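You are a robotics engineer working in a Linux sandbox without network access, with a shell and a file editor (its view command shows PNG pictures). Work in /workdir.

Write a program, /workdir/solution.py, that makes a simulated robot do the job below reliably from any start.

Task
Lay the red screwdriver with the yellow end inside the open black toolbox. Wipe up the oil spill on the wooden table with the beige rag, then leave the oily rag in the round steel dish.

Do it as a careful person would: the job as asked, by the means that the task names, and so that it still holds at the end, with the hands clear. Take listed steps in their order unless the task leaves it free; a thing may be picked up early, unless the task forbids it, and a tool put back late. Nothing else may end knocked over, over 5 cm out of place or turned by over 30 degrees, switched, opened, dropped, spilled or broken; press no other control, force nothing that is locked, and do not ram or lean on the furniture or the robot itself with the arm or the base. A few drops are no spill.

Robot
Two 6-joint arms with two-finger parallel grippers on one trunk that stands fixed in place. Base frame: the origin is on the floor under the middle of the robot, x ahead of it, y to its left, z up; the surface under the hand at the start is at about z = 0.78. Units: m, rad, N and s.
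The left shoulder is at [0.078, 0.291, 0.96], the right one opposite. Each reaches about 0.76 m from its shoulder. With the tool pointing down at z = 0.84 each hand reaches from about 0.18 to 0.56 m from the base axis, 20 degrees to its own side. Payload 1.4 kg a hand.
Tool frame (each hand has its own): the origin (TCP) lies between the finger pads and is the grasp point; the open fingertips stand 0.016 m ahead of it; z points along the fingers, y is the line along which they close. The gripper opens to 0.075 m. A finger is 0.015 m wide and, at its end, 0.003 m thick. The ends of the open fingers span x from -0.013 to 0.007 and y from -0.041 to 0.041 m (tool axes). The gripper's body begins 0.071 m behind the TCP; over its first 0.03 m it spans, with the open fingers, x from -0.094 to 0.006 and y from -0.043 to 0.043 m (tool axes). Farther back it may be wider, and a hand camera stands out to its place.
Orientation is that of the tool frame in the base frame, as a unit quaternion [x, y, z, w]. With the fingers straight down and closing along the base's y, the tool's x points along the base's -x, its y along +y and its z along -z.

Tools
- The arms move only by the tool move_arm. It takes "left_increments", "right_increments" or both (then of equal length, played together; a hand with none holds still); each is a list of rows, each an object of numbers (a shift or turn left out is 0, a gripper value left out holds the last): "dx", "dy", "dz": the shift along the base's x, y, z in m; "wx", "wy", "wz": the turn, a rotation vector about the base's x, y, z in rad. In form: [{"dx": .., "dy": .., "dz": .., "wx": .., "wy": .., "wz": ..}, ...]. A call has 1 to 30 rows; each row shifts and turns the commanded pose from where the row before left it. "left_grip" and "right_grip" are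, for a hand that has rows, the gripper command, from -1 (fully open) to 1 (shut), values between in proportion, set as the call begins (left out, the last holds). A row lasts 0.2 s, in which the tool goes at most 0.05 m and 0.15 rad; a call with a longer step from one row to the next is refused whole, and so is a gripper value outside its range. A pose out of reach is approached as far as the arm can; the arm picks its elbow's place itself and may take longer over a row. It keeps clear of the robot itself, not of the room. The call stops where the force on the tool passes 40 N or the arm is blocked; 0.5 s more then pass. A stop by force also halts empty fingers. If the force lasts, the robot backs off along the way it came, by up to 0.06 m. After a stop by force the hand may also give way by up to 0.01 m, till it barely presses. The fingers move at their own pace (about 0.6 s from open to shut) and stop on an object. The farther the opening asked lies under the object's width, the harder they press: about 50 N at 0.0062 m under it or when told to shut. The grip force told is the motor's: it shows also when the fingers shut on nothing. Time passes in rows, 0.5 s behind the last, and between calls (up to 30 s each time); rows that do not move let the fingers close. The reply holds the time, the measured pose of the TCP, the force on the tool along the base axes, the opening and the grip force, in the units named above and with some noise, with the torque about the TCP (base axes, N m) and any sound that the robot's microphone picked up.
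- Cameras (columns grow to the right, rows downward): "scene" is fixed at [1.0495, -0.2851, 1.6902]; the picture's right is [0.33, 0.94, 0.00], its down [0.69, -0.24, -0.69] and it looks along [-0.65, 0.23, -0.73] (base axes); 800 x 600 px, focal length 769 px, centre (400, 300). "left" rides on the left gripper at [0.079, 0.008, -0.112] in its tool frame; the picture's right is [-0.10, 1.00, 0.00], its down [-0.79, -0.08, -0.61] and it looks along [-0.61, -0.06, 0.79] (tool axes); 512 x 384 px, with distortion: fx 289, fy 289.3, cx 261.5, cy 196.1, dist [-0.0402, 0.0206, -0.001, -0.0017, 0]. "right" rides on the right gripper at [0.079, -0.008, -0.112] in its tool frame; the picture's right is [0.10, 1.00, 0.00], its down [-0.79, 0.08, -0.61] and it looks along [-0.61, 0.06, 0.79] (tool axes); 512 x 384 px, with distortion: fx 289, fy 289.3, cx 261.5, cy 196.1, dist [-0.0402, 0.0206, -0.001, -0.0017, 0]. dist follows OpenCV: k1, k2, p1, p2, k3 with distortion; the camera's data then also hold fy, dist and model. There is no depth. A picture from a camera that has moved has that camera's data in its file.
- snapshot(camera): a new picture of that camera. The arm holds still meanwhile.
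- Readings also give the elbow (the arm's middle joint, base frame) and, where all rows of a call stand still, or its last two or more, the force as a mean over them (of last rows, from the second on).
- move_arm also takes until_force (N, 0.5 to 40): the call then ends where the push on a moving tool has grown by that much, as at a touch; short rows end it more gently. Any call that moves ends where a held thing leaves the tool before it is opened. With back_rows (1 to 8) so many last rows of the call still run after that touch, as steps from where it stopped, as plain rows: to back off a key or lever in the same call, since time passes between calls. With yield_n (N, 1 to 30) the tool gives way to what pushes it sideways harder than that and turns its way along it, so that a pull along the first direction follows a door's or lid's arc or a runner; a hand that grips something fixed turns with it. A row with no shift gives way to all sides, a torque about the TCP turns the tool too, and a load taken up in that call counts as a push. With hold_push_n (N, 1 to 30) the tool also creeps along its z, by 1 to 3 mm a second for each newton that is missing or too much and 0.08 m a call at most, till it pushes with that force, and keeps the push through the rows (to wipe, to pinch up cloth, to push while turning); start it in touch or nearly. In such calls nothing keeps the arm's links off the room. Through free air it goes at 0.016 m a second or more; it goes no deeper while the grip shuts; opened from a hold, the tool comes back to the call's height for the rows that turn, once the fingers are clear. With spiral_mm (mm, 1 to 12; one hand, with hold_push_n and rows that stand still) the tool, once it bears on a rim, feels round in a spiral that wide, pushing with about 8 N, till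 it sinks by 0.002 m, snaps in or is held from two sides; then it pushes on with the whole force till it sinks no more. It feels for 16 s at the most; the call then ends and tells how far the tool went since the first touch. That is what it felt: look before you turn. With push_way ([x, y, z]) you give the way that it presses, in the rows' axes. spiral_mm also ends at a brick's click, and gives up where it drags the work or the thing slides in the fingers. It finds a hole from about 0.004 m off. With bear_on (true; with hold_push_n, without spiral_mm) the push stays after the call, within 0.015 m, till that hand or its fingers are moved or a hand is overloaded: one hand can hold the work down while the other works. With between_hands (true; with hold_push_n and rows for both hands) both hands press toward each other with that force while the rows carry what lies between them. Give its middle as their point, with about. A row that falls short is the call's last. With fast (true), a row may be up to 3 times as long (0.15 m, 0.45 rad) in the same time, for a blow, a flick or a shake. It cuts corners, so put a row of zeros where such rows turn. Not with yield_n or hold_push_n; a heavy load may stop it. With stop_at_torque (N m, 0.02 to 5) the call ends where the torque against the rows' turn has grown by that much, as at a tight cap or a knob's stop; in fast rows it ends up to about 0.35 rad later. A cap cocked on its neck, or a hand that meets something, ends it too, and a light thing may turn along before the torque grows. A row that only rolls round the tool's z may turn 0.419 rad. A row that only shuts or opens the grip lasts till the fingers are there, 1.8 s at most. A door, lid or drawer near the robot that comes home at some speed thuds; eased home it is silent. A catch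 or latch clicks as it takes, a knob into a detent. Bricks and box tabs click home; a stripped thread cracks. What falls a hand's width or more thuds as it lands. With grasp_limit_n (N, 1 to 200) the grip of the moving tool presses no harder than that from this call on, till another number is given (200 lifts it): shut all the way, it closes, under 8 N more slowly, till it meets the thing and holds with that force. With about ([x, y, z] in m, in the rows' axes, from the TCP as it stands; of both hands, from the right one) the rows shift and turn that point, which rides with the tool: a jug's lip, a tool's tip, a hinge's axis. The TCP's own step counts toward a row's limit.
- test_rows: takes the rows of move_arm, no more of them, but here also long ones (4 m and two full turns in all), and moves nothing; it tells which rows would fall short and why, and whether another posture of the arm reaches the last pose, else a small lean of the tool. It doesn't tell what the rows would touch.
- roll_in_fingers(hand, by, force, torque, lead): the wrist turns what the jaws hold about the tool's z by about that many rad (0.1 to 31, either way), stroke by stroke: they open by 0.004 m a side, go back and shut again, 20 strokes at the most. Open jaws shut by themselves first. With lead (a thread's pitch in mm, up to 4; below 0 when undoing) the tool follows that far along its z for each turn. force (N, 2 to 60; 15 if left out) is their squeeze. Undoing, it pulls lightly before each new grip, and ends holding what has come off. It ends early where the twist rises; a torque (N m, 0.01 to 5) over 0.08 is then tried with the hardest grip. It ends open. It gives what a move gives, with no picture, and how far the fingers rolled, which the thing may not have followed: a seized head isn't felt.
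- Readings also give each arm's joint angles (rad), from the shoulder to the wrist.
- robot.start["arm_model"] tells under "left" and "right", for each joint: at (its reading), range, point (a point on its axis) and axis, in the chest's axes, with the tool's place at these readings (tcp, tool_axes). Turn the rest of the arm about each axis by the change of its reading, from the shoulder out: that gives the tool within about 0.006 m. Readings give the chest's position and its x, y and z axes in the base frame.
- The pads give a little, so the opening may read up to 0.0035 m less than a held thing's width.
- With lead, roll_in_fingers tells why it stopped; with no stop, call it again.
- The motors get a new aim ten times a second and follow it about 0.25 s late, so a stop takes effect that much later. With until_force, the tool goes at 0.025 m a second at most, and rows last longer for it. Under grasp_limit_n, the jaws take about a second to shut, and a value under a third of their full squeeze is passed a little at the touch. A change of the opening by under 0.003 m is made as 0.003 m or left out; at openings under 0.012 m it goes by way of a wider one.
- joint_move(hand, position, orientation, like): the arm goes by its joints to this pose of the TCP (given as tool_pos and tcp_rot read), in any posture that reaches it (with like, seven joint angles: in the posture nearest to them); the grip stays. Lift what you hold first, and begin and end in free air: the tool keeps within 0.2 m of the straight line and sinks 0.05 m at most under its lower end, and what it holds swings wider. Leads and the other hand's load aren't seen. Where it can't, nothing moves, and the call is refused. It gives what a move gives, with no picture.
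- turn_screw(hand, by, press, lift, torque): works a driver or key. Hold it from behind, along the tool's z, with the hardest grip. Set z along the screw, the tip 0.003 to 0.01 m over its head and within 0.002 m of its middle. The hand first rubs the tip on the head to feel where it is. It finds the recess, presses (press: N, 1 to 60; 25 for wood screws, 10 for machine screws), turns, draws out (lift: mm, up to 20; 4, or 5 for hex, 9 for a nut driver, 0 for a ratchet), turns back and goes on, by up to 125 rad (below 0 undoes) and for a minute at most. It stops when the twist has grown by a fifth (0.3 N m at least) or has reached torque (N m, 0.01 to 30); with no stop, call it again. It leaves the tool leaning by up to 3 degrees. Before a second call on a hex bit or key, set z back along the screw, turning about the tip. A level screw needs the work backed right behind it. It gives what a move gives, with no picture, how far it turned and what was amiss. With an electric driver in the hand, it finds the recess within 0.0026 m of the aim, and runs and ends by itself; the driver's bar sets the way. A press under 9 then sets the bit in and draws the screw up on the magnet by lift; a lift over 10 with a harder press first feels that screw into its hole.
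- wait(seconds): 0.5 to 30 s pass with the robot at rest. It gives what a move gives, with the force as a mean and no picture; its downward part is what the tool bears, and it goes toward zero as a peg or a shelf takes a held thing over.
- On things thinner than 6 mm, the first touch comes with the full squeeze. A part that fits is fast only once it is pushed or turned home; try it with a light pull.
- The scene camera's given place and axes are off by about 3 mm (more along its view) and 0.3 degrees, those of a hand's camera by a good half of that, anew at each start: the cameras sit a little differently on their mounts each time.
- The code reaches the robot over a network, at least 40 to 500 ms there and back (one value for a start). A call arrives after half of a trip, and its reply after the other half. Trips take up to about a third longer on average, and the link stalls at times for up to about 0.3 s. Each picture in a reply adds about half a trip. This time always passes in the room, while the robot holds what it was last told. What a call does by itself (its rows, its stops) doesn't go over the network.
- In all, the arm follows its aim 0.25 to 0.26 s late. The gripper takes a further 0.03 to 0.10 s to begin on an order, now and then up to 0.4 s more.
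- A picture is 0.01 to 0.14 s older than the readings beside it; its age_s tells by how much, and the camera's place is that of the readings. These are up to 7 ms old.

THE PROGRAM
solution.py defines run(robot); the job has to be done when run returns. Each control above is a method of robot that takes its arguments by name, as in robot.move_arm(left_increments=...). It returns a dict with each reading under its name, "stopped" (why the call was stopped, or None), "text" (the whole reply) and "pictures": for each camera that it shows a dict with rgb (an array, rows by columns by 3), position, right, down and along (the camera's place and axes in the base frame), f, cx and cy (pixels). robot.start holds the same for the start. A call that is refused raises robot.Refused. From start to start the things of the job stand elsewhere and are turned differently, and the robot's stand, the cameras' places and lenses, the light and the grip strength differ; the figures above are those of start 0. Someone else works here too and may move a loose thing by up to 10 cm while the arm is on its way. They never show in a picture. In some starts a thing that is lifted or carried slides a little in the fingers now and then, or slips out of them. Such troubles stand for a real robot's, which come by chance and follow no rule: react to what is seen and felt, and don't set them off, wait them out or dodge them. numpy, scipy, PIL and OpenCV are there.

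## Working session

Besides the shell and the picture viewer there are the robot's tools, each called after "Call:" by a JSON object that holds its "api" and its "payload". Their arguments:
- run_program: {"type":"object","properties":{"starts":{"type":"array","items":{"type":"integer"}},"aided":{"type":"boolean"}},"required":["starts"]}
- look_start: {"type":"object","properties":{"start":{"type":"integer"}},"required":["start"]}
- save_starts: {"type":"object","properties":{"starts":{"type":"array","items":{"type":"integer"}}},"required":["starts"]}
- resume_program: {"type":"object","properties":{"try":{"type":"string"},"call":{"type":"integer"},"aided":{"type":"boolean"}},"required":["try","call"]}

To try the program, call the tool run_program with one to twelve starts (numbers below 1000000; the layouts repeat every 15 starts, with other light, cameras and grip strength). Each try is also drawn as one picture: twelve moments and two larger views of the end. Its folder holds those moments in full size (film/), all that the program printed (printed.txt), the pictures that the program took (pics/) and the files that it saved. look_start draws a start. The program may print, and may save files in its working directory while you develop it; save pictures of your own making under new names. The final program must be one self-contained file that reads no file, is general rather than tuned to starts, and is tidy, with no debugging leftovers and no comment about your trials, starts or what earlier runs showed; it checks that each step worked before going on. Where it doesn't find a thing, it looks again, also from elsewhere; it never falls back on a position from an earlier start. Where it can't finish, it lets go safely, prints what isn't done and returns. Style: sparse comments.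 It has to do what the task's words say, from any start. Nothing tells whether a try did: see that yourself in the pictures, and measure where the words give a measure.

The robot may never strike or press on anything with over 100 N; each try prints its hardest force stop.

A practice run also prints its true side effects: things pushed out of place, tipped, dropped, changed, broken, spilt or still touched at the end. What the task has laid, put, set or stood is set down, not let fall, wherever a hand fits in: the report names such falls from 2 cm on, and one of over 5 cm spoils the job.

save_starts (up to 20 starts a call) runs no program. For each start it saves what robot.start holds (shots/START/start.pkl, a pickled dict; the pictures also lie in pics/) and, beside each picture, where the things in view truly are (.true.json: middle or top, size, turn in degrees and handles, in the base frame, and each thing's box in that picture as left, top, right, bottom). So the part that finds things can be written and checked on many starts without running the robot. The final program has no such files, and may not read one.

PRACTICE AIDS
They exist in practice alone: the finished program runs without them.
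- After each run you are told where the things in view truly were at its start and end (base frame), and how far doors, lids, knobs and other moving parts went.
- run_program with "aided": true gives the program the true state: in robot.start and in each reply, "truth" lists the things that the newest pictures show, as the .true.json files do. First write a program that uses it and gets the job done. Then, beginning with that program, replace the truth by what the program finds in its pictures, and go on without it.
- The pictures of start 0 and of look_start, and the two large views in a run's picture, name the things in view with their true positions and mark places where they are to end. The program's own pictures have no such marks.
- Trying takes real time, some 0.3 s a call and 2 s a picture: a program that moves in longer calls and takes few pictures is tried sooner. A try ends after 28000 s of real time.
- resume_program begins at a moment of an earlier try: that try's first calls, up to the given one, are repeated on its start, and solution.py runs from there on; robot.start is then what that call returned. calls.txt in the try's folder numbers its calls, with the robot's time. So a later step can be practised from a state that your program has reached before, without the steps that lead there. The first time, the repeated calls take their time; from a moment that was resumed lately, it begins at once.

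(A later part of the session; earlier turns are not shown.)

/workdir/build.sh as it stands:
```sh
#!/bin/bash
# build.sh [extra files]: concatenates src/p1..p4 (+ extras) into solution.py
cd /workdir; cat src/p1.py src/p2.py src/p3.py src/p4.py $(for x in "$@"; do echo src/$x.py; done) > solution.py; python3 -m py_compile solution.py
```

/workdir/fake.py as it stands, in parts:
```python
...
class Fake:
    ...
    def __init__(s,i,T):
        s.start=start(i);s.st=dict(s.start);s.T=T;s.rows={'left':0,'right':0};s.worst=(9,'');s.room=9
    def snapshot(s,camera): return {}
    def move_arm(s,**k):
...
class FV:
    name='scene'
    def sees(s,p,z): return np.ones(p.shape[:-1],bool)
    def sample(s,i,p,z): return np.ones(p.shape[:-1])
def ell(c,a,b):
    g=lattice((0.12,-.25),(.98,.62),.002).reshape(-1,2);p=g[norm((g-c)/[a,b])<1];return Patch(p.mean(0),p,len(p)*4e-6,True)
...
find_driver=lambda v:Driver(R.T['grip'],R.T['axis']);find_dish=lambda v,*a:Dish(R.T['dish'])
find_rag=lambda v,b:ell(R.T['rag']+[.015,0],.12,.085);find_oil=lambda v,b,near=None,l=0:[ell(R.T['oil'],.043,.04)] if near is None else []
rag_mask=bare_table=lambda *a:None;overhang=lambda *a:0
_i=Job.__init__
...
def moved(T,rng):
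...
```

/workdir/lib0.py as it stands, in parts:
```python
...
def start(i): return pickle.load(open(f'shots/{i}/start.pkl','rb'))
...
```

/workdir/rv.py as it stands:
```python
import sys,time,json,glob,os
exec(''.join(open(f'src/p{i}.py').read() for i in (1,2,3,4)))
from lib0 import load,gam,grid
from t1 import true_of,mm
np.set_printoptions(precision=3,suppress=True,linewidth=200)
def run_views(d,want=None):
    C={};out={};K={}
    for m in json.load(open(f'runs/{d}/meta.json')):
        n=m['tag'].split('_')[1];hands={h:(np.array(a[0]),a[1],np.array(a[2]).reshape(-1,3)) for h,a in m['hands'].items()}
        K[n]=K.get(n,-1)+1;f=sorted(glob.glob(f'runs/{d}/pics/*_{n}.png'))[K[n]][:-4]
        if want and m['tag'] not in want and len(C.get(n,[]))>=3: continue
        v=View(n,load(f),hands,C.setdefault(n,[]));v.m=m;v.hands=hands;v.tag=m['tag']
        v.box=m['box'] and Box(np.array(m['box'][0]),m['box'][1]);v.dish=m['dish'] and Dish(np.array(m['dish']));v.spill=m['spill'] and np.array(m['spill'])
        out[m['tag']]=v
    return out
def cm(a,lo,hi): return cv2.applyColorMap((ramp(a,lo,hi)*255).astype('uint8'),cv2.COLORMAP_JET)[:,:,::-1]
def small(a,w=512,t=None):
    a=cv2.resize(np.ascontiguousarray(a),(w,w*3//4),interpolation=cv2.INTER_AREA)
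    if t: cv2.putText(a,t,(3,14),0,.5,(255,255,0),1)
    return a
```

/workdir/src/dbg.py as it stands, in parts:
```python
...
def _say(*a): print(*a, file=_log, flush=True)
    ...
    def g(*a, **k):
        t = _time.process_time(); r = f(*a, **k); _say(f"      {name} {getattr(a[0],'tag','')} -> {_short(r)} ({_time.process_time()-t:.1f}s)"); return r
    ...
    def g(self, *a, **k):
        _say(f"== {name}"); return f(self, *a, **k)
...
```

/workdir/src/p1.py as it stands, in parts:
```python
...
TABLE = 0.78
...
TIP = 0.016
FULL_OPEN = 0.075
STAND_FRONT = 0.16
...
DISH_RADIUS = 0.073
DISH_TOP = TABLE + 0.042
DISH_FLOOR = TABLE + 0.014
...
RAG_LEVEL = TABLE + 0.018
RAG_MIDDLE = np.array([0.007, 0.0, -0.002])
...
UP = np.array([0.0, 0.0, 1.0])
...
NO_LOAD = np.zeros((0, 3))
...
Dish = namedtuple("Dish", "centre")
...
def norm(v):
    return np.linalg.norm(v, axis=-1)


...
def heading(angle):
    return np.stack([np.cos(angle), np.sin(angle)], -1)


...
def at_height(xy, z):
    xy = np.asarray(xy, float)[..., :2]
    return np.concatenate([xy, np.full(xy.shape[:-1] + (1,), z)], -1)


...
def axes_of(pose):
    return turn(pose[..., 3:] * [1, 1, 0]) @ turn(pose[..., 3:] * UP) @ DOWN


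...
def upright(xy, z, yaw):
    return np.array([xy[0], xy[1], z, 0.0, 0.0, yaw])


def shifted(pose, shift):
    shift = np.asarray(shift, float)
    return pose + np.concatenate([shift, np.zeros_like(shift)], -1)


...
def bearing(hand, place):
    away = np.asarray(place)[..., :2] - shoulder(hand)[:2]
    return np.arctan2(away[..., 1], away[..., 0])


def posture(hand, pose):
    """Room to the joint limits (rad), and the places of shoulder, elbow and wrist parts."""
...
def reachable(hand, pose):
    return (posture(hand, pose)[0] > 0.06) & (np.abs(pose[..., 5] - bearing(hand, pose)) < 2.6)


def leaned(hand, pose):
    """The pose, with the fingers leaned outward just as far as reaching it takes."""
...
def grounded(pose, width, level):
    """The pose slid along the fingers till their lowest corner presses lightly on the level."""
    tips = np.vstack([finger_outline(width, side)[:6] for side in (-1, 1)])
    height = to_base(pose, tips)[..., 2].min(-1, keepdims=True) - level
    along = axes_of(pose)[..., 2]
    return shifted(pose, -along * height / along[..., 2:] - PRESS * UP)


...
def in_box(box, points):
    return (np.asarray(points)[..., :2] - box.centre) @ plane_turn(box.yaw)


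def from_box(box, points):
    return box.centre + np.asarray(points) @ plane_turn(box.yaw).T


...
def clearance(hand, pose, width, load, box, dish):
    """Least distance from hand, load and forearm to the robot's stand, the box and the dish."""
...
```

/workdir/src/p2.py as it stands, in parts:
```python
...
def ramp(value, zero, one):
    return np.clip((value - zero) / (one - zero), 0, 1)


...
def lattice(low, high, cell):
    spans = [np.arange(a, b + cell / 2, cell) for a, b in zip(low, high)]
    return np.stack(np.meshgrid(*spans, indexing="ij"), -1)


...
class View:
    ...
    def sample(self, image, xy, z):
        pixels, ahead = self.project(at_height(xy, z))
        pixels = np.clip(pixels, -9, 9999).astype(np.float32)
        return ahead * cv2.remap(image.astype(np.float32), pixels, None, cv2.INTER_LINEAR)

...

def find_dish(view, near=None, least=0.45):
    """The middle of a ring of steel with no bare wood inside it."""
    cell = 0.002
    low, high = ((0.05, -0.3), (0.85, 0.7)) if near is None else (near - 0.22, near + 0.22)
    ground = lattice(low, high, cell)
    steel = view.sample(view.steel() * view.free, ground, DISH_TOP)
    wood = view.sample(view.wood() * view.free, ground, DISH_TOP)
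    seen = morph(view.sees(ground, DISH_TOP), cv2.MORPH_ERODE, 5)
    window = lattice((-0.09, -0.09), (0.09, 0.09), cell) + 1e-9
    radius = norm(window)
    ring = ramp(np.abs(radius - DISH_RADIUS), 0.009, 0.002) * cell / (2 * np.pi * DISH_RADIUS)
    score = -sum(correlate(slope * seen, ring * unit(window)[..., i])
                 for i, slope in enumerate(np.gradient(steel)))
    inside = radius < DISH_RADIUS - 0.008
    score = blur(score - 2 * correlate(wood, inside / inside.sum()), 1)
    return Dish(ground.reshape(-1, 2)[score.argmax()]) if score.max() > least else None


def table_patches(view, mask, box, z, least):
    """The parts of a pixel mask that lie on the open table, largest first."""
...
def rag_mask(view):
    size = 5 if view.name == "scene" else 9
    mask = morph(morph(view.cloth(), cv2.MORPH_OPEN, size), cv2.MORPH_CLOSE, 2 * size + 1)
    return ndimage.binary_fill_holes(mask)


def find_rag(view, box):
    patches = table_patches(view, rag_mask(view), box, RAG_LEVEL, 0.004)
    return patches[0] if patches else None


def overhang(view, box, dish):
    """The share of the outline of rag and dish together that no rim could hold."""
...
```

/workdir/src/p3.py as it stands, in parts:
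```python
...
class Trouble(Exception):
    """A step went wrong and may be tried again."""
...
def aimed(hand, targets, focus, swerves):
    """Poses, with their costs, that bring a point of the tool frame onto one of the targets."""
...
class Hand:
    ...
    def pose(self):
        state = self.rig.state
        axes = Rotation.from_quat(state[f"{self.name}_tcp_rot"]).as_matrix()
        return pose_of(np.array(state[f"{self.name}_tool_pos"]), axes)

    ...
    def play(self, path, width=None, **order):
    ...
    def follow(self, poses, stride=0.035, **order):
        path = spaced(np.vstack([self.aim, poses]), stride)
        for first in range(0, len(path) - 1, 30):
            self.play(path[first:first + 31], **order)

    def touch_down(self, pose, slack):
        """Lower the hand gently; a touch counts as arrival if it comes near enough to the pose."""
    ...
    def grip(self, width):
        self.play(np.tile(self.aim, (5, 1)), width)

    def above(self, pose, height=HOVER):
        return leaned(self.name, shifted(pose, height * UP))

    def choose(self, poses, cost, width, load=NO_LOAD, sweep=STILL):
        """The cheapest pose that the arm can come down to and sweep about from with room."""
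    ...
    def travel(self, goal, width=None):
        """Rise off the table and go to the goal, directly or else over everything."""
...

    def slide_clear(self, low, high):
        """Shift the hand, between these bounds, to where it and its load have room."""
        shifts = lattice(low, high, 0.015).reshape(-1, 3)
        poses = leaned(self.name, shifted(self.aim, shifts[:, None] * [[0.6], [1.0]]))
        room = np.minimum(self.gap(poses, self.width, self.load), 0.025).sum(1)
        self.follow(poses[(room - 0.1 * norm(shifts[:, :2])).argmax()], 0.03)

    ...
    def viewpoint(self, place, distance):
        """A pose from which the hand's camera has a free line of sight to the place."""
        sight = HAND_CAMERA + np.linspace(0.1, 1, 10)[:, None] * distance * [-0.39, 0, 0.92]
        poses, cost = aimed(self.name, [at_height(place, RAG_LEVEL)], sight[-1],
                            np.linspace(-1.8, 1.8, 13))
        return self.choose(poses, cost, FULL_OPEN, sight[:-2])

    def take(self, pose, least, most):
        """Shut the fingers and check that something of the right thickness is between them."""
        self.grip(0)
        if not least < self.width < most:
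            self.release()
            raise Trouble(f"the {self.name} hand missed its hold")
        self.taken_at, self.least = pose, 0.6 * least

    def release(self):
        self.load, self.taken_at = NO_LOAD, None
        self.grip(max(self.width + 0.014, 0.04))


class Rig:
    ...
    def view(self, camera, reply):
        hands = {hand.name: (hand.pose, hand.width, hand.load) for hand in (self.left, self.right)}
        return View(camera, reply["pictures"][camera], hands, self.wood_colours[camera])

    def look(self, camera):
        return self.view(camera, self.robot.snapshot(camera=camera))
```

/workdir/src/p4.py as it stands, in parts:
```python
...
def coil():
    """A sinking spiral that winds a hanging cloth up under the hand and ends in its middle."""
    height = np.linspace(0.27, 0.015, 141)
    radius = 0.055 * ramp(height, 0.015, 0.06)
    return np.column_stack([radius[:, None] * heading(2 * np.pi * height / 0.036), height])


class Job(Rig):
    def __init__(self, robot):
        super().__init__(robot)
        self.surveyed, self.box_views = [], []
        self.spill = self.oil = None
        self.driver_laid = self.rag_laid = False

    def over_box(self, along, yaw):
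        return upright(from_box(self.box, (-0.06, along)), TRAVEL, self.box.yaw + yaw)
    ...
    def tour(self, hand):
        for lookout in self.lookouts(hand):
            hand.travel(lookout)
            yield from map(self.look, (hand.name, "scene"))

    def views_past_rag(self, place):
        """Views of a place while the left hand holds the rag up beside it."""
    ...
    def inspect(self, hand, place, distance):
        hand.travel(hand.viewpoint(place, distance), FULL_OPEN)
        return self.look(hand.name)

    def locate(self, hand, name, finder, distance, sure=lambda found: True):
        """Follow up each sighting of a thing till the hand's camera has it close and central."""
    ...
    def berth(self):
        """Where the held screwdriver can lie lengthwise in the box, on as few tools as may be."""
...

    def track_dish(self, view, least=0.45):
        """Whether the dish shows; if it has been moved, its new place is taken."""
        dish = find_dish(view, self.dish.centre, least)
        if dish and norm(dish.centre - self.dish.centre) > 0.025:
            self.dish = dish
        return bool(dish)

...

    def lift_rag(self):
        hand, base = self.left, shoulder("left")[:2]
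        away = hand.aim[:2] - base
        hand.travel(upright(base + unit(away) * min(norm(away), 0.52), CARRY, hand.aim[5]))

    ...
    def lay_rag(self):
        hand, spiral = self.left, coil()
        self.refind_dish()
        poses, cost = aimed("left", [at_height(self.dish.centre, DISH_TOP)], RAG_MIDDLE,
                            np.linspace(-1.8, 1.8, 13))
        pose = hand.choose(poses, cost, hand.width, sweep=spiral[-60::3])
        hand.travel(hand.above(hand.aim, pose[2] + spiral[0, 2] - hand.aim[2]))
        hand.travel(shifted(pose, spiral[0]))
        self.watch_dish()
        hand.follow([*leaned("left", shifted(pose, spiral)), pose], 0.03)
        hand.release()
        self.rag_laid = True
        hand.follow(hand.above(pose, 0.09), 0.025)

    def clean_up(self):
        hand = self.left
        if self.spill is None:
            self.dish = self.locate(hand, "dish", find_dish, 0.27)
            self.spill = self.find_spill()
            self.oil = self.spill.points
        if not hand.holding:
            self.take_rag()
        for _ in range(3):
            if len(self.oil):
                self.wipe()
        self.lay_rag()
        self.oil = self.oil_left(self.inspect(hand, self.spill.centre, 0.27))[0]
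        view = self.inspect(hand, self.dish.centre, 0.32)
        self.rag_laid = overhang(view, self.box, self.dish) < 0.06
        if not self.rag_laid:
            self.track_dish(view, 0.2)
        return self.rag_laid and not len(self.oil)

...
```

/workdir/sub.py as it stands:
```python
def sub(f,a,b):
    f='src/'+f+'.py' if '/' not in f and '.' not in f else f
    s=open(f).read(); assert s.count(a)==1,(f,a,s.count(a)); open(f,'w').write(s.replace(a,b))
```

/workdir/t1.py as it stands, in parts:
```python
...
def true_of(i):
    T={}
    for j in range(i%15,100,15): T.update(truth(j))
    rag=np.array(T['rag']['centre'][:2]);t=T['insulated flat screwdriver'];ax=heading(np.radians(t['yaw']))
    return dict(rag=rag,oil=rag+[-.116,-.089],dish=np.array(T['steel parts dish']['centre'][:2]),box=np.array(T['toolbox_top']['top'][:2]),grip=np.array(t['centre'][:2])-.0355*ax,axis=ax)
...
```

View /workdir/v/a.png

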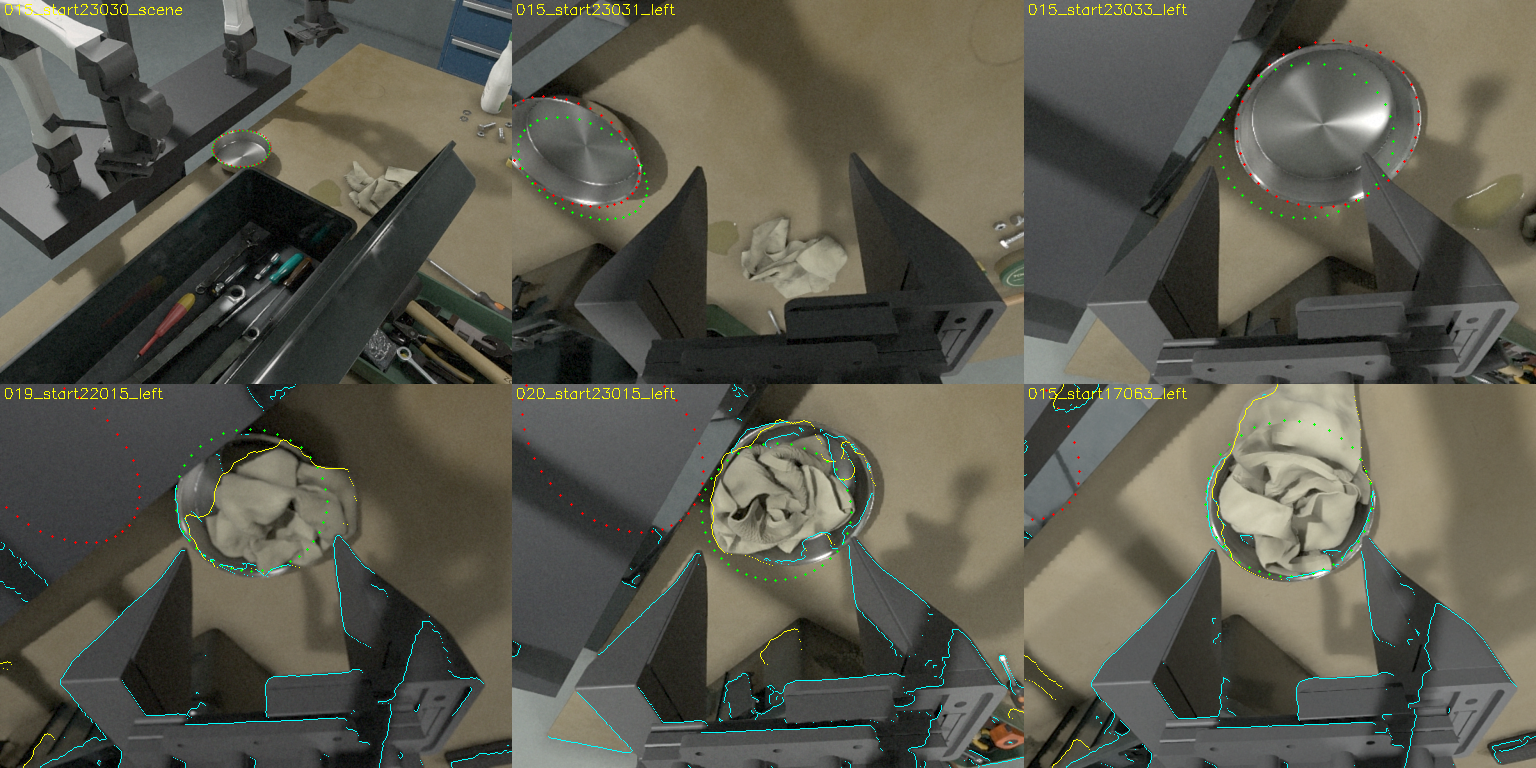

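```bash
cd /workdir && python3 - <<'E'
from sub import sub
sub('p2','''    patches = table_patches(view, rag_mask(view), box, RAG_LEVEL, 0.004)
    return patches[0] if patches else None
''','''    """The rag, with its centre drawn toward the folds, where most of the cloth is."""
    patches = table_patches(view, rag_mask(view), box, RAG_LEVEL, 0.004)
    if not patches:
        return None
    rag = patches[0]
    folds = view.sample(np.hypot(*np.gradient(view.light)), rag.points[None], RAG_LEVEL)[0] + 1e-4
    return rag._replace(centre=folds @ rag.points / folds.sum())
''')
sub('p2','''    low, high = ((0.05, -0.3), (0.85, 0.7)) if near is None else (near - 0.22, near + 0.22)
    ground = lattice(low, high, cell)
''','''    ground = lattice((0.1, -0.3), (0.85, 0.7), cell)
''')
sub('p2','''    return Dish(ground.reshape''','''    score *= ground[..., 0] > STAND_FRONT + 0.02
    if near is not None:
        score *= norm(ground - near) < 0.14
    return Dish(ground.reshape''')
E
cat > a.py <<'E'
from rv import *
import re
for d in sorted(glob.glob('runs/01[45]_*')):
    s=open(d+'/log.txt').read();i=int(d.split('start')[1]);T=true_of(i%15)
    t=re.search(r'find_rag (\d+_left)',s)[1];L=re.findall(r'overhang (\S+) -> ([\d.]+)',s);V=run_views(d[5:],[t]+[l for l,_ in L]);v=V[t];r=find_rag(v,v.box)
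    o=[]
    for l,x in L:
        w=V[l];o.append((x[:5],[(th,np.round((f.centre-T['dish'])*1000)) for th in (.45,.3,.2,.1) for f in [find_dish(w,w.dish.centre,th)] if f][:1]))
    print(d,np.round((r.points.mean(0)-T['rag'])*1000),np.round((r.centre-T['rag'])*1000),len(r.points),o)
E
python3 a.py
```

```text
runs/014_start0 [-9. 12.] [-19.   3.] 6275 [('0.014', [])]
runs/014_start12 [18. 10.] [1. 5.] 7391 [('0.0', [])]
runs/014_start13 [10. 11.] [-1.  4.] 7927 [('0.004', [])]
runs/014_start5 [ 3. -0.] [-15.  -6.] 7143 [('0.019', [])]
runs/015_start16 [23. -3.] [ 3. -6.] 8146 [('0.001', [])]
runs/015_start17 [19.  5.] [4. 3.] 7550 [('0.074', [])]
runs/015_start18 [20.  1.] [ 0. -3.] 8162 [('0.099', [])]
runs/015_start19 [-8.  0.] [-22.  -2.] 6704 [('0.0', [])]
runs/015_start21 [5. 4.] [-6. -5.] 6893 [('0.008', [])]
runs/015_start22 [19.  6.] [2. 3.] 7871 [('0.311', []), ('0.222', []), ('0.018', [])]
runs/015_start23 [-20.  13.] [-29.   8.] 6768 [('0.326', [(0.1, array([-83.,  39.]))]), ('0.184', []), ('0.175', []), ('0.090', [])]
runs/015_start24 [2. 4.] [-14.  -1.] 7469 [('0.0', [])]
runs/015_start25 [24. -8.] [ 10. -11.] 8202 [('0.025', [])]
runs/015_start26 [ 0. 10.] [-12.   4.] 6629 [('0.011', [])]
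runs/015_start29 [15.  3.] [3. 0.] 7728 [('0.0', [])]
```

```bash
cd /workdir && python3 - <<'E'
from sub import sub
def between(a,b): 
    s=open('src/p4.py').read(); return s[s.index(a):s.index(b)]
sub('p2','def find_dish(view, near=None, least=0.45):','def find_dish(view, near=None):')
sub('p2','if score.max() > least else None','if score.max() > 0.4 else None')
sub('p4',between('    def track_dish(','    def lift_rag('),'''    def track_dish(self, view):
        """Whether the dish shows; its place is refined, or taken anew if it has been moved."""
        dish = find_dish(view, self.dish.centre)
        if dish:
            shift = dish.centre - self.dish.centre
            self.dish = dish if norm(shift) > 0.035 else Dish(dish.centre - 0.6 * shift)
        return bool(dish)

    def refind_dish(self):
        views = chain(self.views_past_rag(self.dish.centre), self.tour(self.left))
        if not any(map(self.track_dish, views)):
            raise Trouble("the dish was not found")

    def watch_dish(self):
        """Have the hand look again if the scene camera sees the dish elsewhere."""
        hand, place = self.left, self.dish.centre
        dish = find_dish(self.look("scene"), place)
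        if dish and norm(dish.centre - place) > 0.03:
            back = hand.aim
            self.refind_dish()
            if norm(self.dish.centre - place) > 0.02:
                raise Trouble("the dish has been moved")
            hand.hop(back)

    def plan_pinch(self, rag):
        """Pose and opening to pinch the rag near its middle and well away from the dish's rim."""
        targets = rag.points[(np.round(rag.points / 0.002) % 5 == 0).all(1)]
        cover = (norm(targets[:, None] - rag.points) < 0.03).sum(1)
        beyond = norm(targets - self.dish.centre) - DISH_RADIUS
        merit = (10 * cover / cover.max() + 40 * ramp(abs(beyond + 0.005), 0, 0.06)
                 - 100 * norm(targets - rag.centre))
        in_dish = beyond[merit.argmax()] < 0
        opening, level = (0.055, DISH_FLOOR) if in_dish else (FULL_OPEN, TABLE)
        best = [i for i in np.argsort(-merit) if (beyond[i] < 0) == in_dish][:80]
        poses, cost = aimed("left", at_height(targets[best], level), TIP * UP,
                            np.linspace(-1.5, 1.5, 7))
        cost += 20 * abs(axes_of(poses)[:, 2, 1]) - np.repeat(merit[best], len(poses) // len(best))
        jaws = at_height(lattice((-0.012, -0.024), (0.012, 0.024), 0.012), 0).reshape(-1, 3)
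        return self.left.choose(grounded(poses, opening, level), cost, opening, jaws), opening

    def take_rag(self):
        hand = self.left
        rag = self.locate(hand, "rag", lambda view: find_rag(view, self.box), 0.36)
        pinch, opening = self.plan_pinch(rag)
        hand.travel(hand.above(pinch), opening)
        view = self.look("left")
        seen = view.sees(rag.points[None], RAG_LEVEL)
        if view.sample(rag_mask(view), rag.points[None], RAG_LEVEL)[seen].sum() < 0.7 * seen.sum():
            raise Trouble("the rag is no longer there")
        hand.touch_down(pinch, 0.04)
        hand.take(pinch, 0.0015, 0.03)
        self.rag_laid = False
        self.lift_rag()

''')
sub('p4','''        hand.travel(hand.above(hand.aim, pose[2] + spiral[0, 2] - hand.aim[2]))
        hand.travel(shifted(pose, spiral[0]))
''','''        hand.hop(shifted(pose, spiral[0]))
''')
sub('p3','''    def slide_clear(''','''    def hop(self, goal):
        self.travel(self.above(self.aim, max(goal[2] - self.aim[2], 0)))
        self.travel(goal)

    def slide_clear(''')
sub('p4','''        view = self.inspect(hand, self.dish.centre, 0.32)
        self.rag_laid = overhang(view, self.box, self.dish) < 0.06
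        if not self.rag_laid:
            self.track_dish(view, 0.2)
''','''        view = self.inspect(hand, self.dish.centre, 0.38)
        self.rag_laid = overhang(view, self.box, self.dish) < self.overhang_allowed
        if not self.rag_laid:
            self.overhang_allowed = 0.09
            self.track_dish(view)
''')
sub('p4','''        self.driver_laid = self.rag_laid = False
''','''        self.driver_laid = self.rag_laid = False
        self.overhang_allowed = 0.04
''')
s=open('fake.py').read()
s=s.replace("    name='scene'\n","    name='scene';red=0\n").replace("overhang=lambda *a:0","overhang=lambda *a:R.over.pop() if R.over else 0").replace("s.room=9\n","s.room=9;s.over=[.2]*int(os.environ.get('RE',0))\n")
s=s.replace("find_rag=lambda v,b:ell(R.T['rag']+[.015,0],.12,.085)","find_rag=lambda v,b:ell(R.T['dish']+[.02,.02],.085,.075) if JOB.overhang_allowed>.05 else ell(R.T['rag'],.12,.085)")
open('fake.py','w').write(s)
E
cat > src/xf.py <<'E'


# fault injection
_F = {}
_lay = Job.lay_rag
def _badlay(self):
    if not _F.get('lay'):
        _F['lay'] = 1; rng = np.random.default_rng(int(self.robot.start['left_tool_pos'][0] * 1e5))
        off = rng.uniform(.03, .07) * heading(rng.uniform(-1.7, 1.7)); _say("INJECT bad lay", off)
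        h = self.left; p = upright(self.dish.centre + off, .975, bearing('left', self.dish.centre))
        h.hop(h.above(p, .08)); h.follow(shifted(p, -.115 * UP), .03); h.release(); h.follow(p); return
    _lay(self)
Job.lay_rag = _badlay
_layd = Job.lay_driver
def _drop(self):
    if not _F.get('drv'):
        _F['drv'] = 1; h = self.right; k = int(self.robot.start['left_tool_pos'][1] * 1e4) % 3; _say("INJECT drop", k)
        if k == 1: h.travel(h.above(self.berth(), 0.185))
        if k == 2: h.travel(upright(from_box(self.box, (-.19, in_box(self.box, h.aim)[1])), .97, h.aim[5]))
        h.play(np.tile(h.aim, (3, 1)), .04); h.grip(0)
    _layd(self)
Job.lay_driver = _drop
E
./build.sh dbg xf; (RE=1 timeout 550 python3 fake.py 0 5 7 8 12 13 2>&1 | cut -c1-250) & (RE=1 timeout 550 python3 fake.py 4 9 11 21 22 23 24 2>&1 | cut -c1-250); wait
```

```text
4 {'left': 580, 'right': 184} worst (0.015, 'touch_down/take_rag') room 0.06 3s grasp [ 0.797 -0.141 -0.312  1.752] place [-0.05   0.002] [-0.2    0.     1.571] pinch [-0.284 -0.043] [-0.061 -0.17  -0.343] 
9 {'left': 576, 'right': 177} worst (0.017, 'touch_down/take_rag') room 0.06 3s grasp [ 0.793  0.321 -0.511  0.685] place [-0.05  -0.006] [ 0.6   -0.     1.571] pinch [-0.276 -0.042] [-0.044 -0.297 -0.146] 
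11 {'left': 592, 'right': 190} worst (0.017, 'touch_down/take_rag') room 0.06 3s grasp [ 0.794  0.035 -0.168 -1.983] place [-0.057 -0.031] [ 0.101  0.209 -1.581] pinch [-0.304 -0.12 ] [-0.146 -0.165 -0.724] 
21 {'left': 585, 'right': 182} worst (0.008, 'slide_clear/take_driver') room 0.06 2s grasp [ 0.795  0.168 -0.235 -0.199] place [-0.05  -0.028] [-0.2   -0.    -1.571] pinch [-0.317  0.036] [-0.055 -0.213 -0.253] 
22 {'left': 584, 'right': 185} worst (0.014, 'touch_down/take_rag') room 0.06 3s grasp [ 0.796  0.101 -0.279  1.585] place [-0.05  -0.031] [ 0.1   -0.     1.571] pinch [-0.204 -0.03 ] [-0.044 -0.175 -0.245] 
23 {'left': 592, 'right': 178} worst (0.013, 'touch_down/take_rag') room 0.06 2s grasp [ 0.793  0.088 -0.085  1.416] place [-0.05  -0.031] [0.1   0.    1.571] pinch [-0.406 -0.059] [-0.115 -0.139 -0.69 ] 
24 {'left': 582, 'right': 181} worst (0.015, 'touch_down/take_rag') room 0.06 2s grasp [ 0.793  0.181 -0.11   1.364] place [-0.05   0.028] [0.2   0.    1.571] pinch [-0.324 -0.066] [-0.014 -0.22  -0.064] 
0 {'left': 592, 'right': 175} worst (0.018, 'touch_down/take_rag') room 0.06 3s grasp [ 0.793  0.034 -0.117  0.894] place [-0.05  -0.031] [0.1   0.    1.571] pinch [-0.345 -0.04 ] [-0.202 -0.222 -0.738] 
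5 {'left': 577, 'right': 178} worst (0.016, 'wipe/clean_up') room 0.06 3s grasp [0.793 0.015 0.139 1.466] place [-0.05 -0.03] [-0.     0.     1.571] pinch [-0.275 -0.103] [-0.078 -0.206 -0.363] 
7 {'left': 611, 'right': 187} worst (-0.008, 'slide_clear/take_driver') room 0.06 3s grasp [ 0.794  0.055 -0.237 -0.387] place [-0.05   0.002] [-0.2    0.    -1.571] pinch [-0.334 -0.101] [-0.094 -0.154 -0.549] 
8 {'left': 597, 'right': 174} worst (0.016, 'touch_down/take_rag') room 0.06 3s grasp [ 0.792  0.01  -0.069  1.71 ] place [-0.05  0.03] [-0.     0.     1.571] pinch [-0.363 -0.112] [-0.133 -0.121 -0.833] 
Trying again: the left hand has no room there.
Trying again: the left hand has no room there.
Trying again: the left hand has no room there.
Trying again: the left hand has no room there.
Trying again: the left hand has no room there.
Trying again: the left hand has no room there.
12 {'left': 1409, 'right': 185} worst (-0.041, 'slide_clear/take_driver') room 0.06 6s grasp [ 0.8   -0.08   0.519  0.906] place [-0.05   0.035] [-0.4    0.     1.571] pinch [-0.003 -0.003] [-0.003 -0.14  -0.02 ] 
13 {'left': 583, 'right': 176} worst (0.011, 'wipe/clean_up') room 0.06 2s grasp [ 0.795  0.055 -0.226  1.372] place [-0.05   0.029] [0.1   0.    1.571] pinch [-0.296 -0.002] [-0.042 -0.257 -0.161] 
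```

```bash
cd /workdir && V=1 RE=1 timeout 550 python3 fake.py 12 2>&1 | cut -c1-200 | grep -m1 -B6 Trying; cat > a.py <<'E'
from rv import *
d=np.array([.234,.235]);sp=coil()
poses,cost=aimed("left",[at_height(d,DISH_TOP)],RAG_MIDDLE,np.linspace(-1.8,1.8,13))
P=shifted(poses[:,None],sp[-60::3]);ok=reachable('left',P).all(1);g=clearance('left',P,.007,NO_LOAD,None,Dish(d))
i=np.argsort(cost)[:3];print(poses[i],ok[i],g[i],reachable('left',P)[i]*1,ok.sum(),g.min(1)[ok].max() if ok.any() else 0)
Q=leaned('left',shifted(poses[i[0]],sp));print(posture('left',Q)[0][::4],clearance('left',Q,.007,NO_LOAD,None,Dish(d))[::4])
E
python3 a.py
```

```text
left 30 [ 0.294  0.228  0.998  0.038  0.072 -0.358] gap 0.082 room 0.06 ['follow', 'lay_rag', 'clean_up', 'persist']
left 30 [ 0.194  0.262  0.905  0.091  0.244 -0.358] gap 0.034 room 0.06 ['follow', 'lay_rag', 'clean_up', 'persist']
left 17 [ 0.24   0.233  0.818  0.091  0.244 -0.358] gap 0.010 room 0.33 ['follow', 'lay_rag', 'clean_up', 'persist']
left 4 [ 0.24   0.233  0.818  0.091  0.244 -0.358] gap 0.007 room 0.68 ['grip', 'release', 'lay_rag', 'clean_up']
left 4 [ 0.24   0.233  0.908  0.091  0.244 -0.358] gap 0.030 room 0.32 ['follow', 'lay_rag', 'clean_up', 'persist']
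left 6 [ 0.434  0.209  0.925 -0.005 -0.019 -0.238] gap 0.070 room 0.26 ['follow', 'travel', 'inspect', 'clean_up']
Trying again: the left hand has no room there.
[[ 0.241  0.233  0.82  -0.007 -0.019 -0.358]
 [ 0.241  0.233  0.82   0.007  0.019 -0.358]
 [ 0.241  0.233  0.82  -0.021 -0.056 -0.358]] [ True  True  True] [[ 0.038  0.051  0.082  0.088  0.078  0.038  0.005  0.006  0.048  0.055  0.05   0.044  0.007 -0.014  0.017  0.025  0.022  0.024  0.029  0.026]
 [ 0.041  0.056  0.087  0.088  0.082  0.043  0.009  0.012  0.053  0.055  0.049  0.044  0.011 -0.009  0.022  0.025  0.022  0.025  0.034  0.031]
 [ 0.035  0.046  0.076  0.088  0.073  0.033  0.002  0.001  0.043  0.055  0.05   0.044  0.003 -0.018  0.013  0.026  0.023  0.024  0.025  0.022]] [[1 1 1 1 1 1 1 1 1 1 1 1 1 1 1 1 1 1 1 1]
 [1 1 1 1 1 1 1 1 1 1 1 1 1 1 1 1 1 1 1 1]
 [1 1 1 1 1 1 1 1 1 1 1 1 1 1 1 1 1 1 1 1]] 311 0.02431801362954675
[0.068 0.068 0.063 0.063 0.061 0.067 0.064 0.068 0.063 0.063 0.068 0.089 0.145 0.174 0.189 0.164 0.236 0.29  0.318 0.332 0.308 0.387 0.435 0.464 0.481 0.464 0.545 0.582 0.613 0.64  0.577 0.693 0.744
 0.725 0.643 0.642] [ 0.118  0.131  0.16   0.164  0.143  0.096  0.117  0.15   0.155  0.131  0.084  0.112  0.132  0.132  0.099  0.076  0.079  0.108  0.106  0.066  0.04   0.051  0.089  0.084  0.038  0.003  0.033  0.055
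  0.048  0.023 -0.014  0.029  0.023  0.024  0.027  0.03 ]
```

```bash
cd /workdir && python3 - <<'E'
from sub import sub
sub('p4','np.linspace(0.27, 0.015, 141)','np.linspace(0.27, 0, 150)')
sub('p4','sweep=spiral[-60::3]','sweep=spiral[:-70:-3]')
sub('p4','hand.follow([*leaned("left", shifted(pose, spiral)), pose], 0.03)','hand.follow(leaned("left", shifted(pose, spiral)), 0.03)')
sub('p4','''        hand.travel(hand.viewpoint(place, distance), FULL_OPEN)
''','''        try:
            pose = hand.viewpoint(place, distance)
        except Trouble:
            pose = hand.viewpoint(place, 0.85 * distance)
        hand.travel(pose, FULL_OPEN)
''')
E
V=1 RE=1 timeout 550 python3 fake.py 12 2>&1 | cut -c1-160 | tail -22; ./build.sh dbg xf
```

```text
left 4 [ 0.24   0.239  0.82  -0.007 -0.019  0.542] gap 0.020 room 0.55 ['grip', 'release', 'lay_rag', 'clean_up']
left 4 [ 0.24   0.239  0.91  -0.007 -0.019  0.542] gap 0.029 room 0.50 ['follow', 'lay_rag', 'clean_up', 'persist']
left 7 [ 0.434  0.209  0.925 -0.005 -0.019 -0.238] gap 0.074 room 0.26 ['follow', 'travel', 'inspect', 'clean_up']
left 8 [ 0.193  0.25   0.973 -0.007 -0.019 -0.358] gap 0.069 room 0.20 ['follow', 'travel', 'inspect', 'clean_up']
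left 2 [ 0.197  0.268  1.007 -0.005 -0.019 -0.228] gap 0.085 room 0.07 ['follow', 'travel', 'inspect', 'locate']
left 6 [ 0.238  0.241  0.872 -0.032 -0.095 -0.822] gap 0.033 room 0.17 ['follow', 'travel', 'take_rag', 'clean_up']
left 14 [ 0.238  0.241  0.807 -0.032 -0.095 -0.822] gap 0.012 room 0.48 ['follow', 'touch_down', 'take_rag', 'clean_up']
left 4 [ 0.238  0.241  0.807 -0.032 -0.095 -0.822] gap 0.020 room 0.48 ['grip', 'take', 'take_rag', 'clean_up']
left 4 [ 0.238  0.241  0.872 -0.032 -0.095 -0.822] gap 0.032 room 0.51 ['follow', 'travel', 'lift_rag', 'take_rag']
left 3 [ 0.238  0.241  0.975  0.     0.    -0.822] gap 0.042 room 0.22 ['follow', 'travel', 'lift_rag', 'take_rag']
left 5 [ 0.297  0.404  0.975  0.     0.    -0.358] gap 0.101 room 0.23 ['follow', 'travel', 'views_past_rag', 'refind_dish']
left 4 [ 0.297  0.404  1.09   0.12  -0.275 -0.358] gap 0.166 room 0.07 ['follow', 'travel', 'hop', 'lay_rag']
left 9 [ 0.185  0.239  1.09  -0.245 -0.503  0.542] gap 0.114 room 0.06 ['follow', 'travel', 'hop', 'lay_rag']
left 30 [ 0.288  0.213  0.997 -0.007 -0.019  0.542] gap 0.075 room 0.06 ['follow', 'lay_rag', 'clean_up', 'persist']
left 30 [ 0.213  0.286  0.904 -0.007 -0.019  0.542] gap 0.028 room 0.14 ['follow', 'lay_rag', 'clean_up', 'persist']
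left 16 [ 0.24   0.239  0.82  -0.007 -0.019  0.542] gap 0.023 room 0.53 ['follow', 'lay_rag', 'clean_up', 'persist']
left 4 [ 0.24   0.239  0.82  -0.007 -0.019  0.542] gap 0.020 room 0.55 ['grip', 'release', 'lay_rag', 'clean_up']
left 4 [ 0.24   0.239  0.91  -0.007 -0.019  0.542] gap 0.029 room 0.50 ['follow', 'lay_rag', 'clean_up', 'persist']
left 7 [ 0.434  0.209  0.925 -0.005 -0.019 -0.238] gap 0.074 room 0.26 ['follow', 'travel', 'inspect', 'clean_up']
left 8 [ 0.193  0.25   0.973 -0.007 -0.019 -0.358] gap 0.069 room 0.20 ['follow', 'travel', 'inspect', 'clean_up']
left 4 [ 0.27  0.33  1.    0.    0.   -0.4 ] gap 0.078 room 0.14 ['follow', 'travel', 'park', 'withdraw']
12 {'left': 606, 'right': 185} worst (-0.041, 'slide_clear/take_driver') room 0.06 3s grasp [ 0.8   -0.08   0.519  0.906] place [-0.05   0.035] [-0.4    0.     
```

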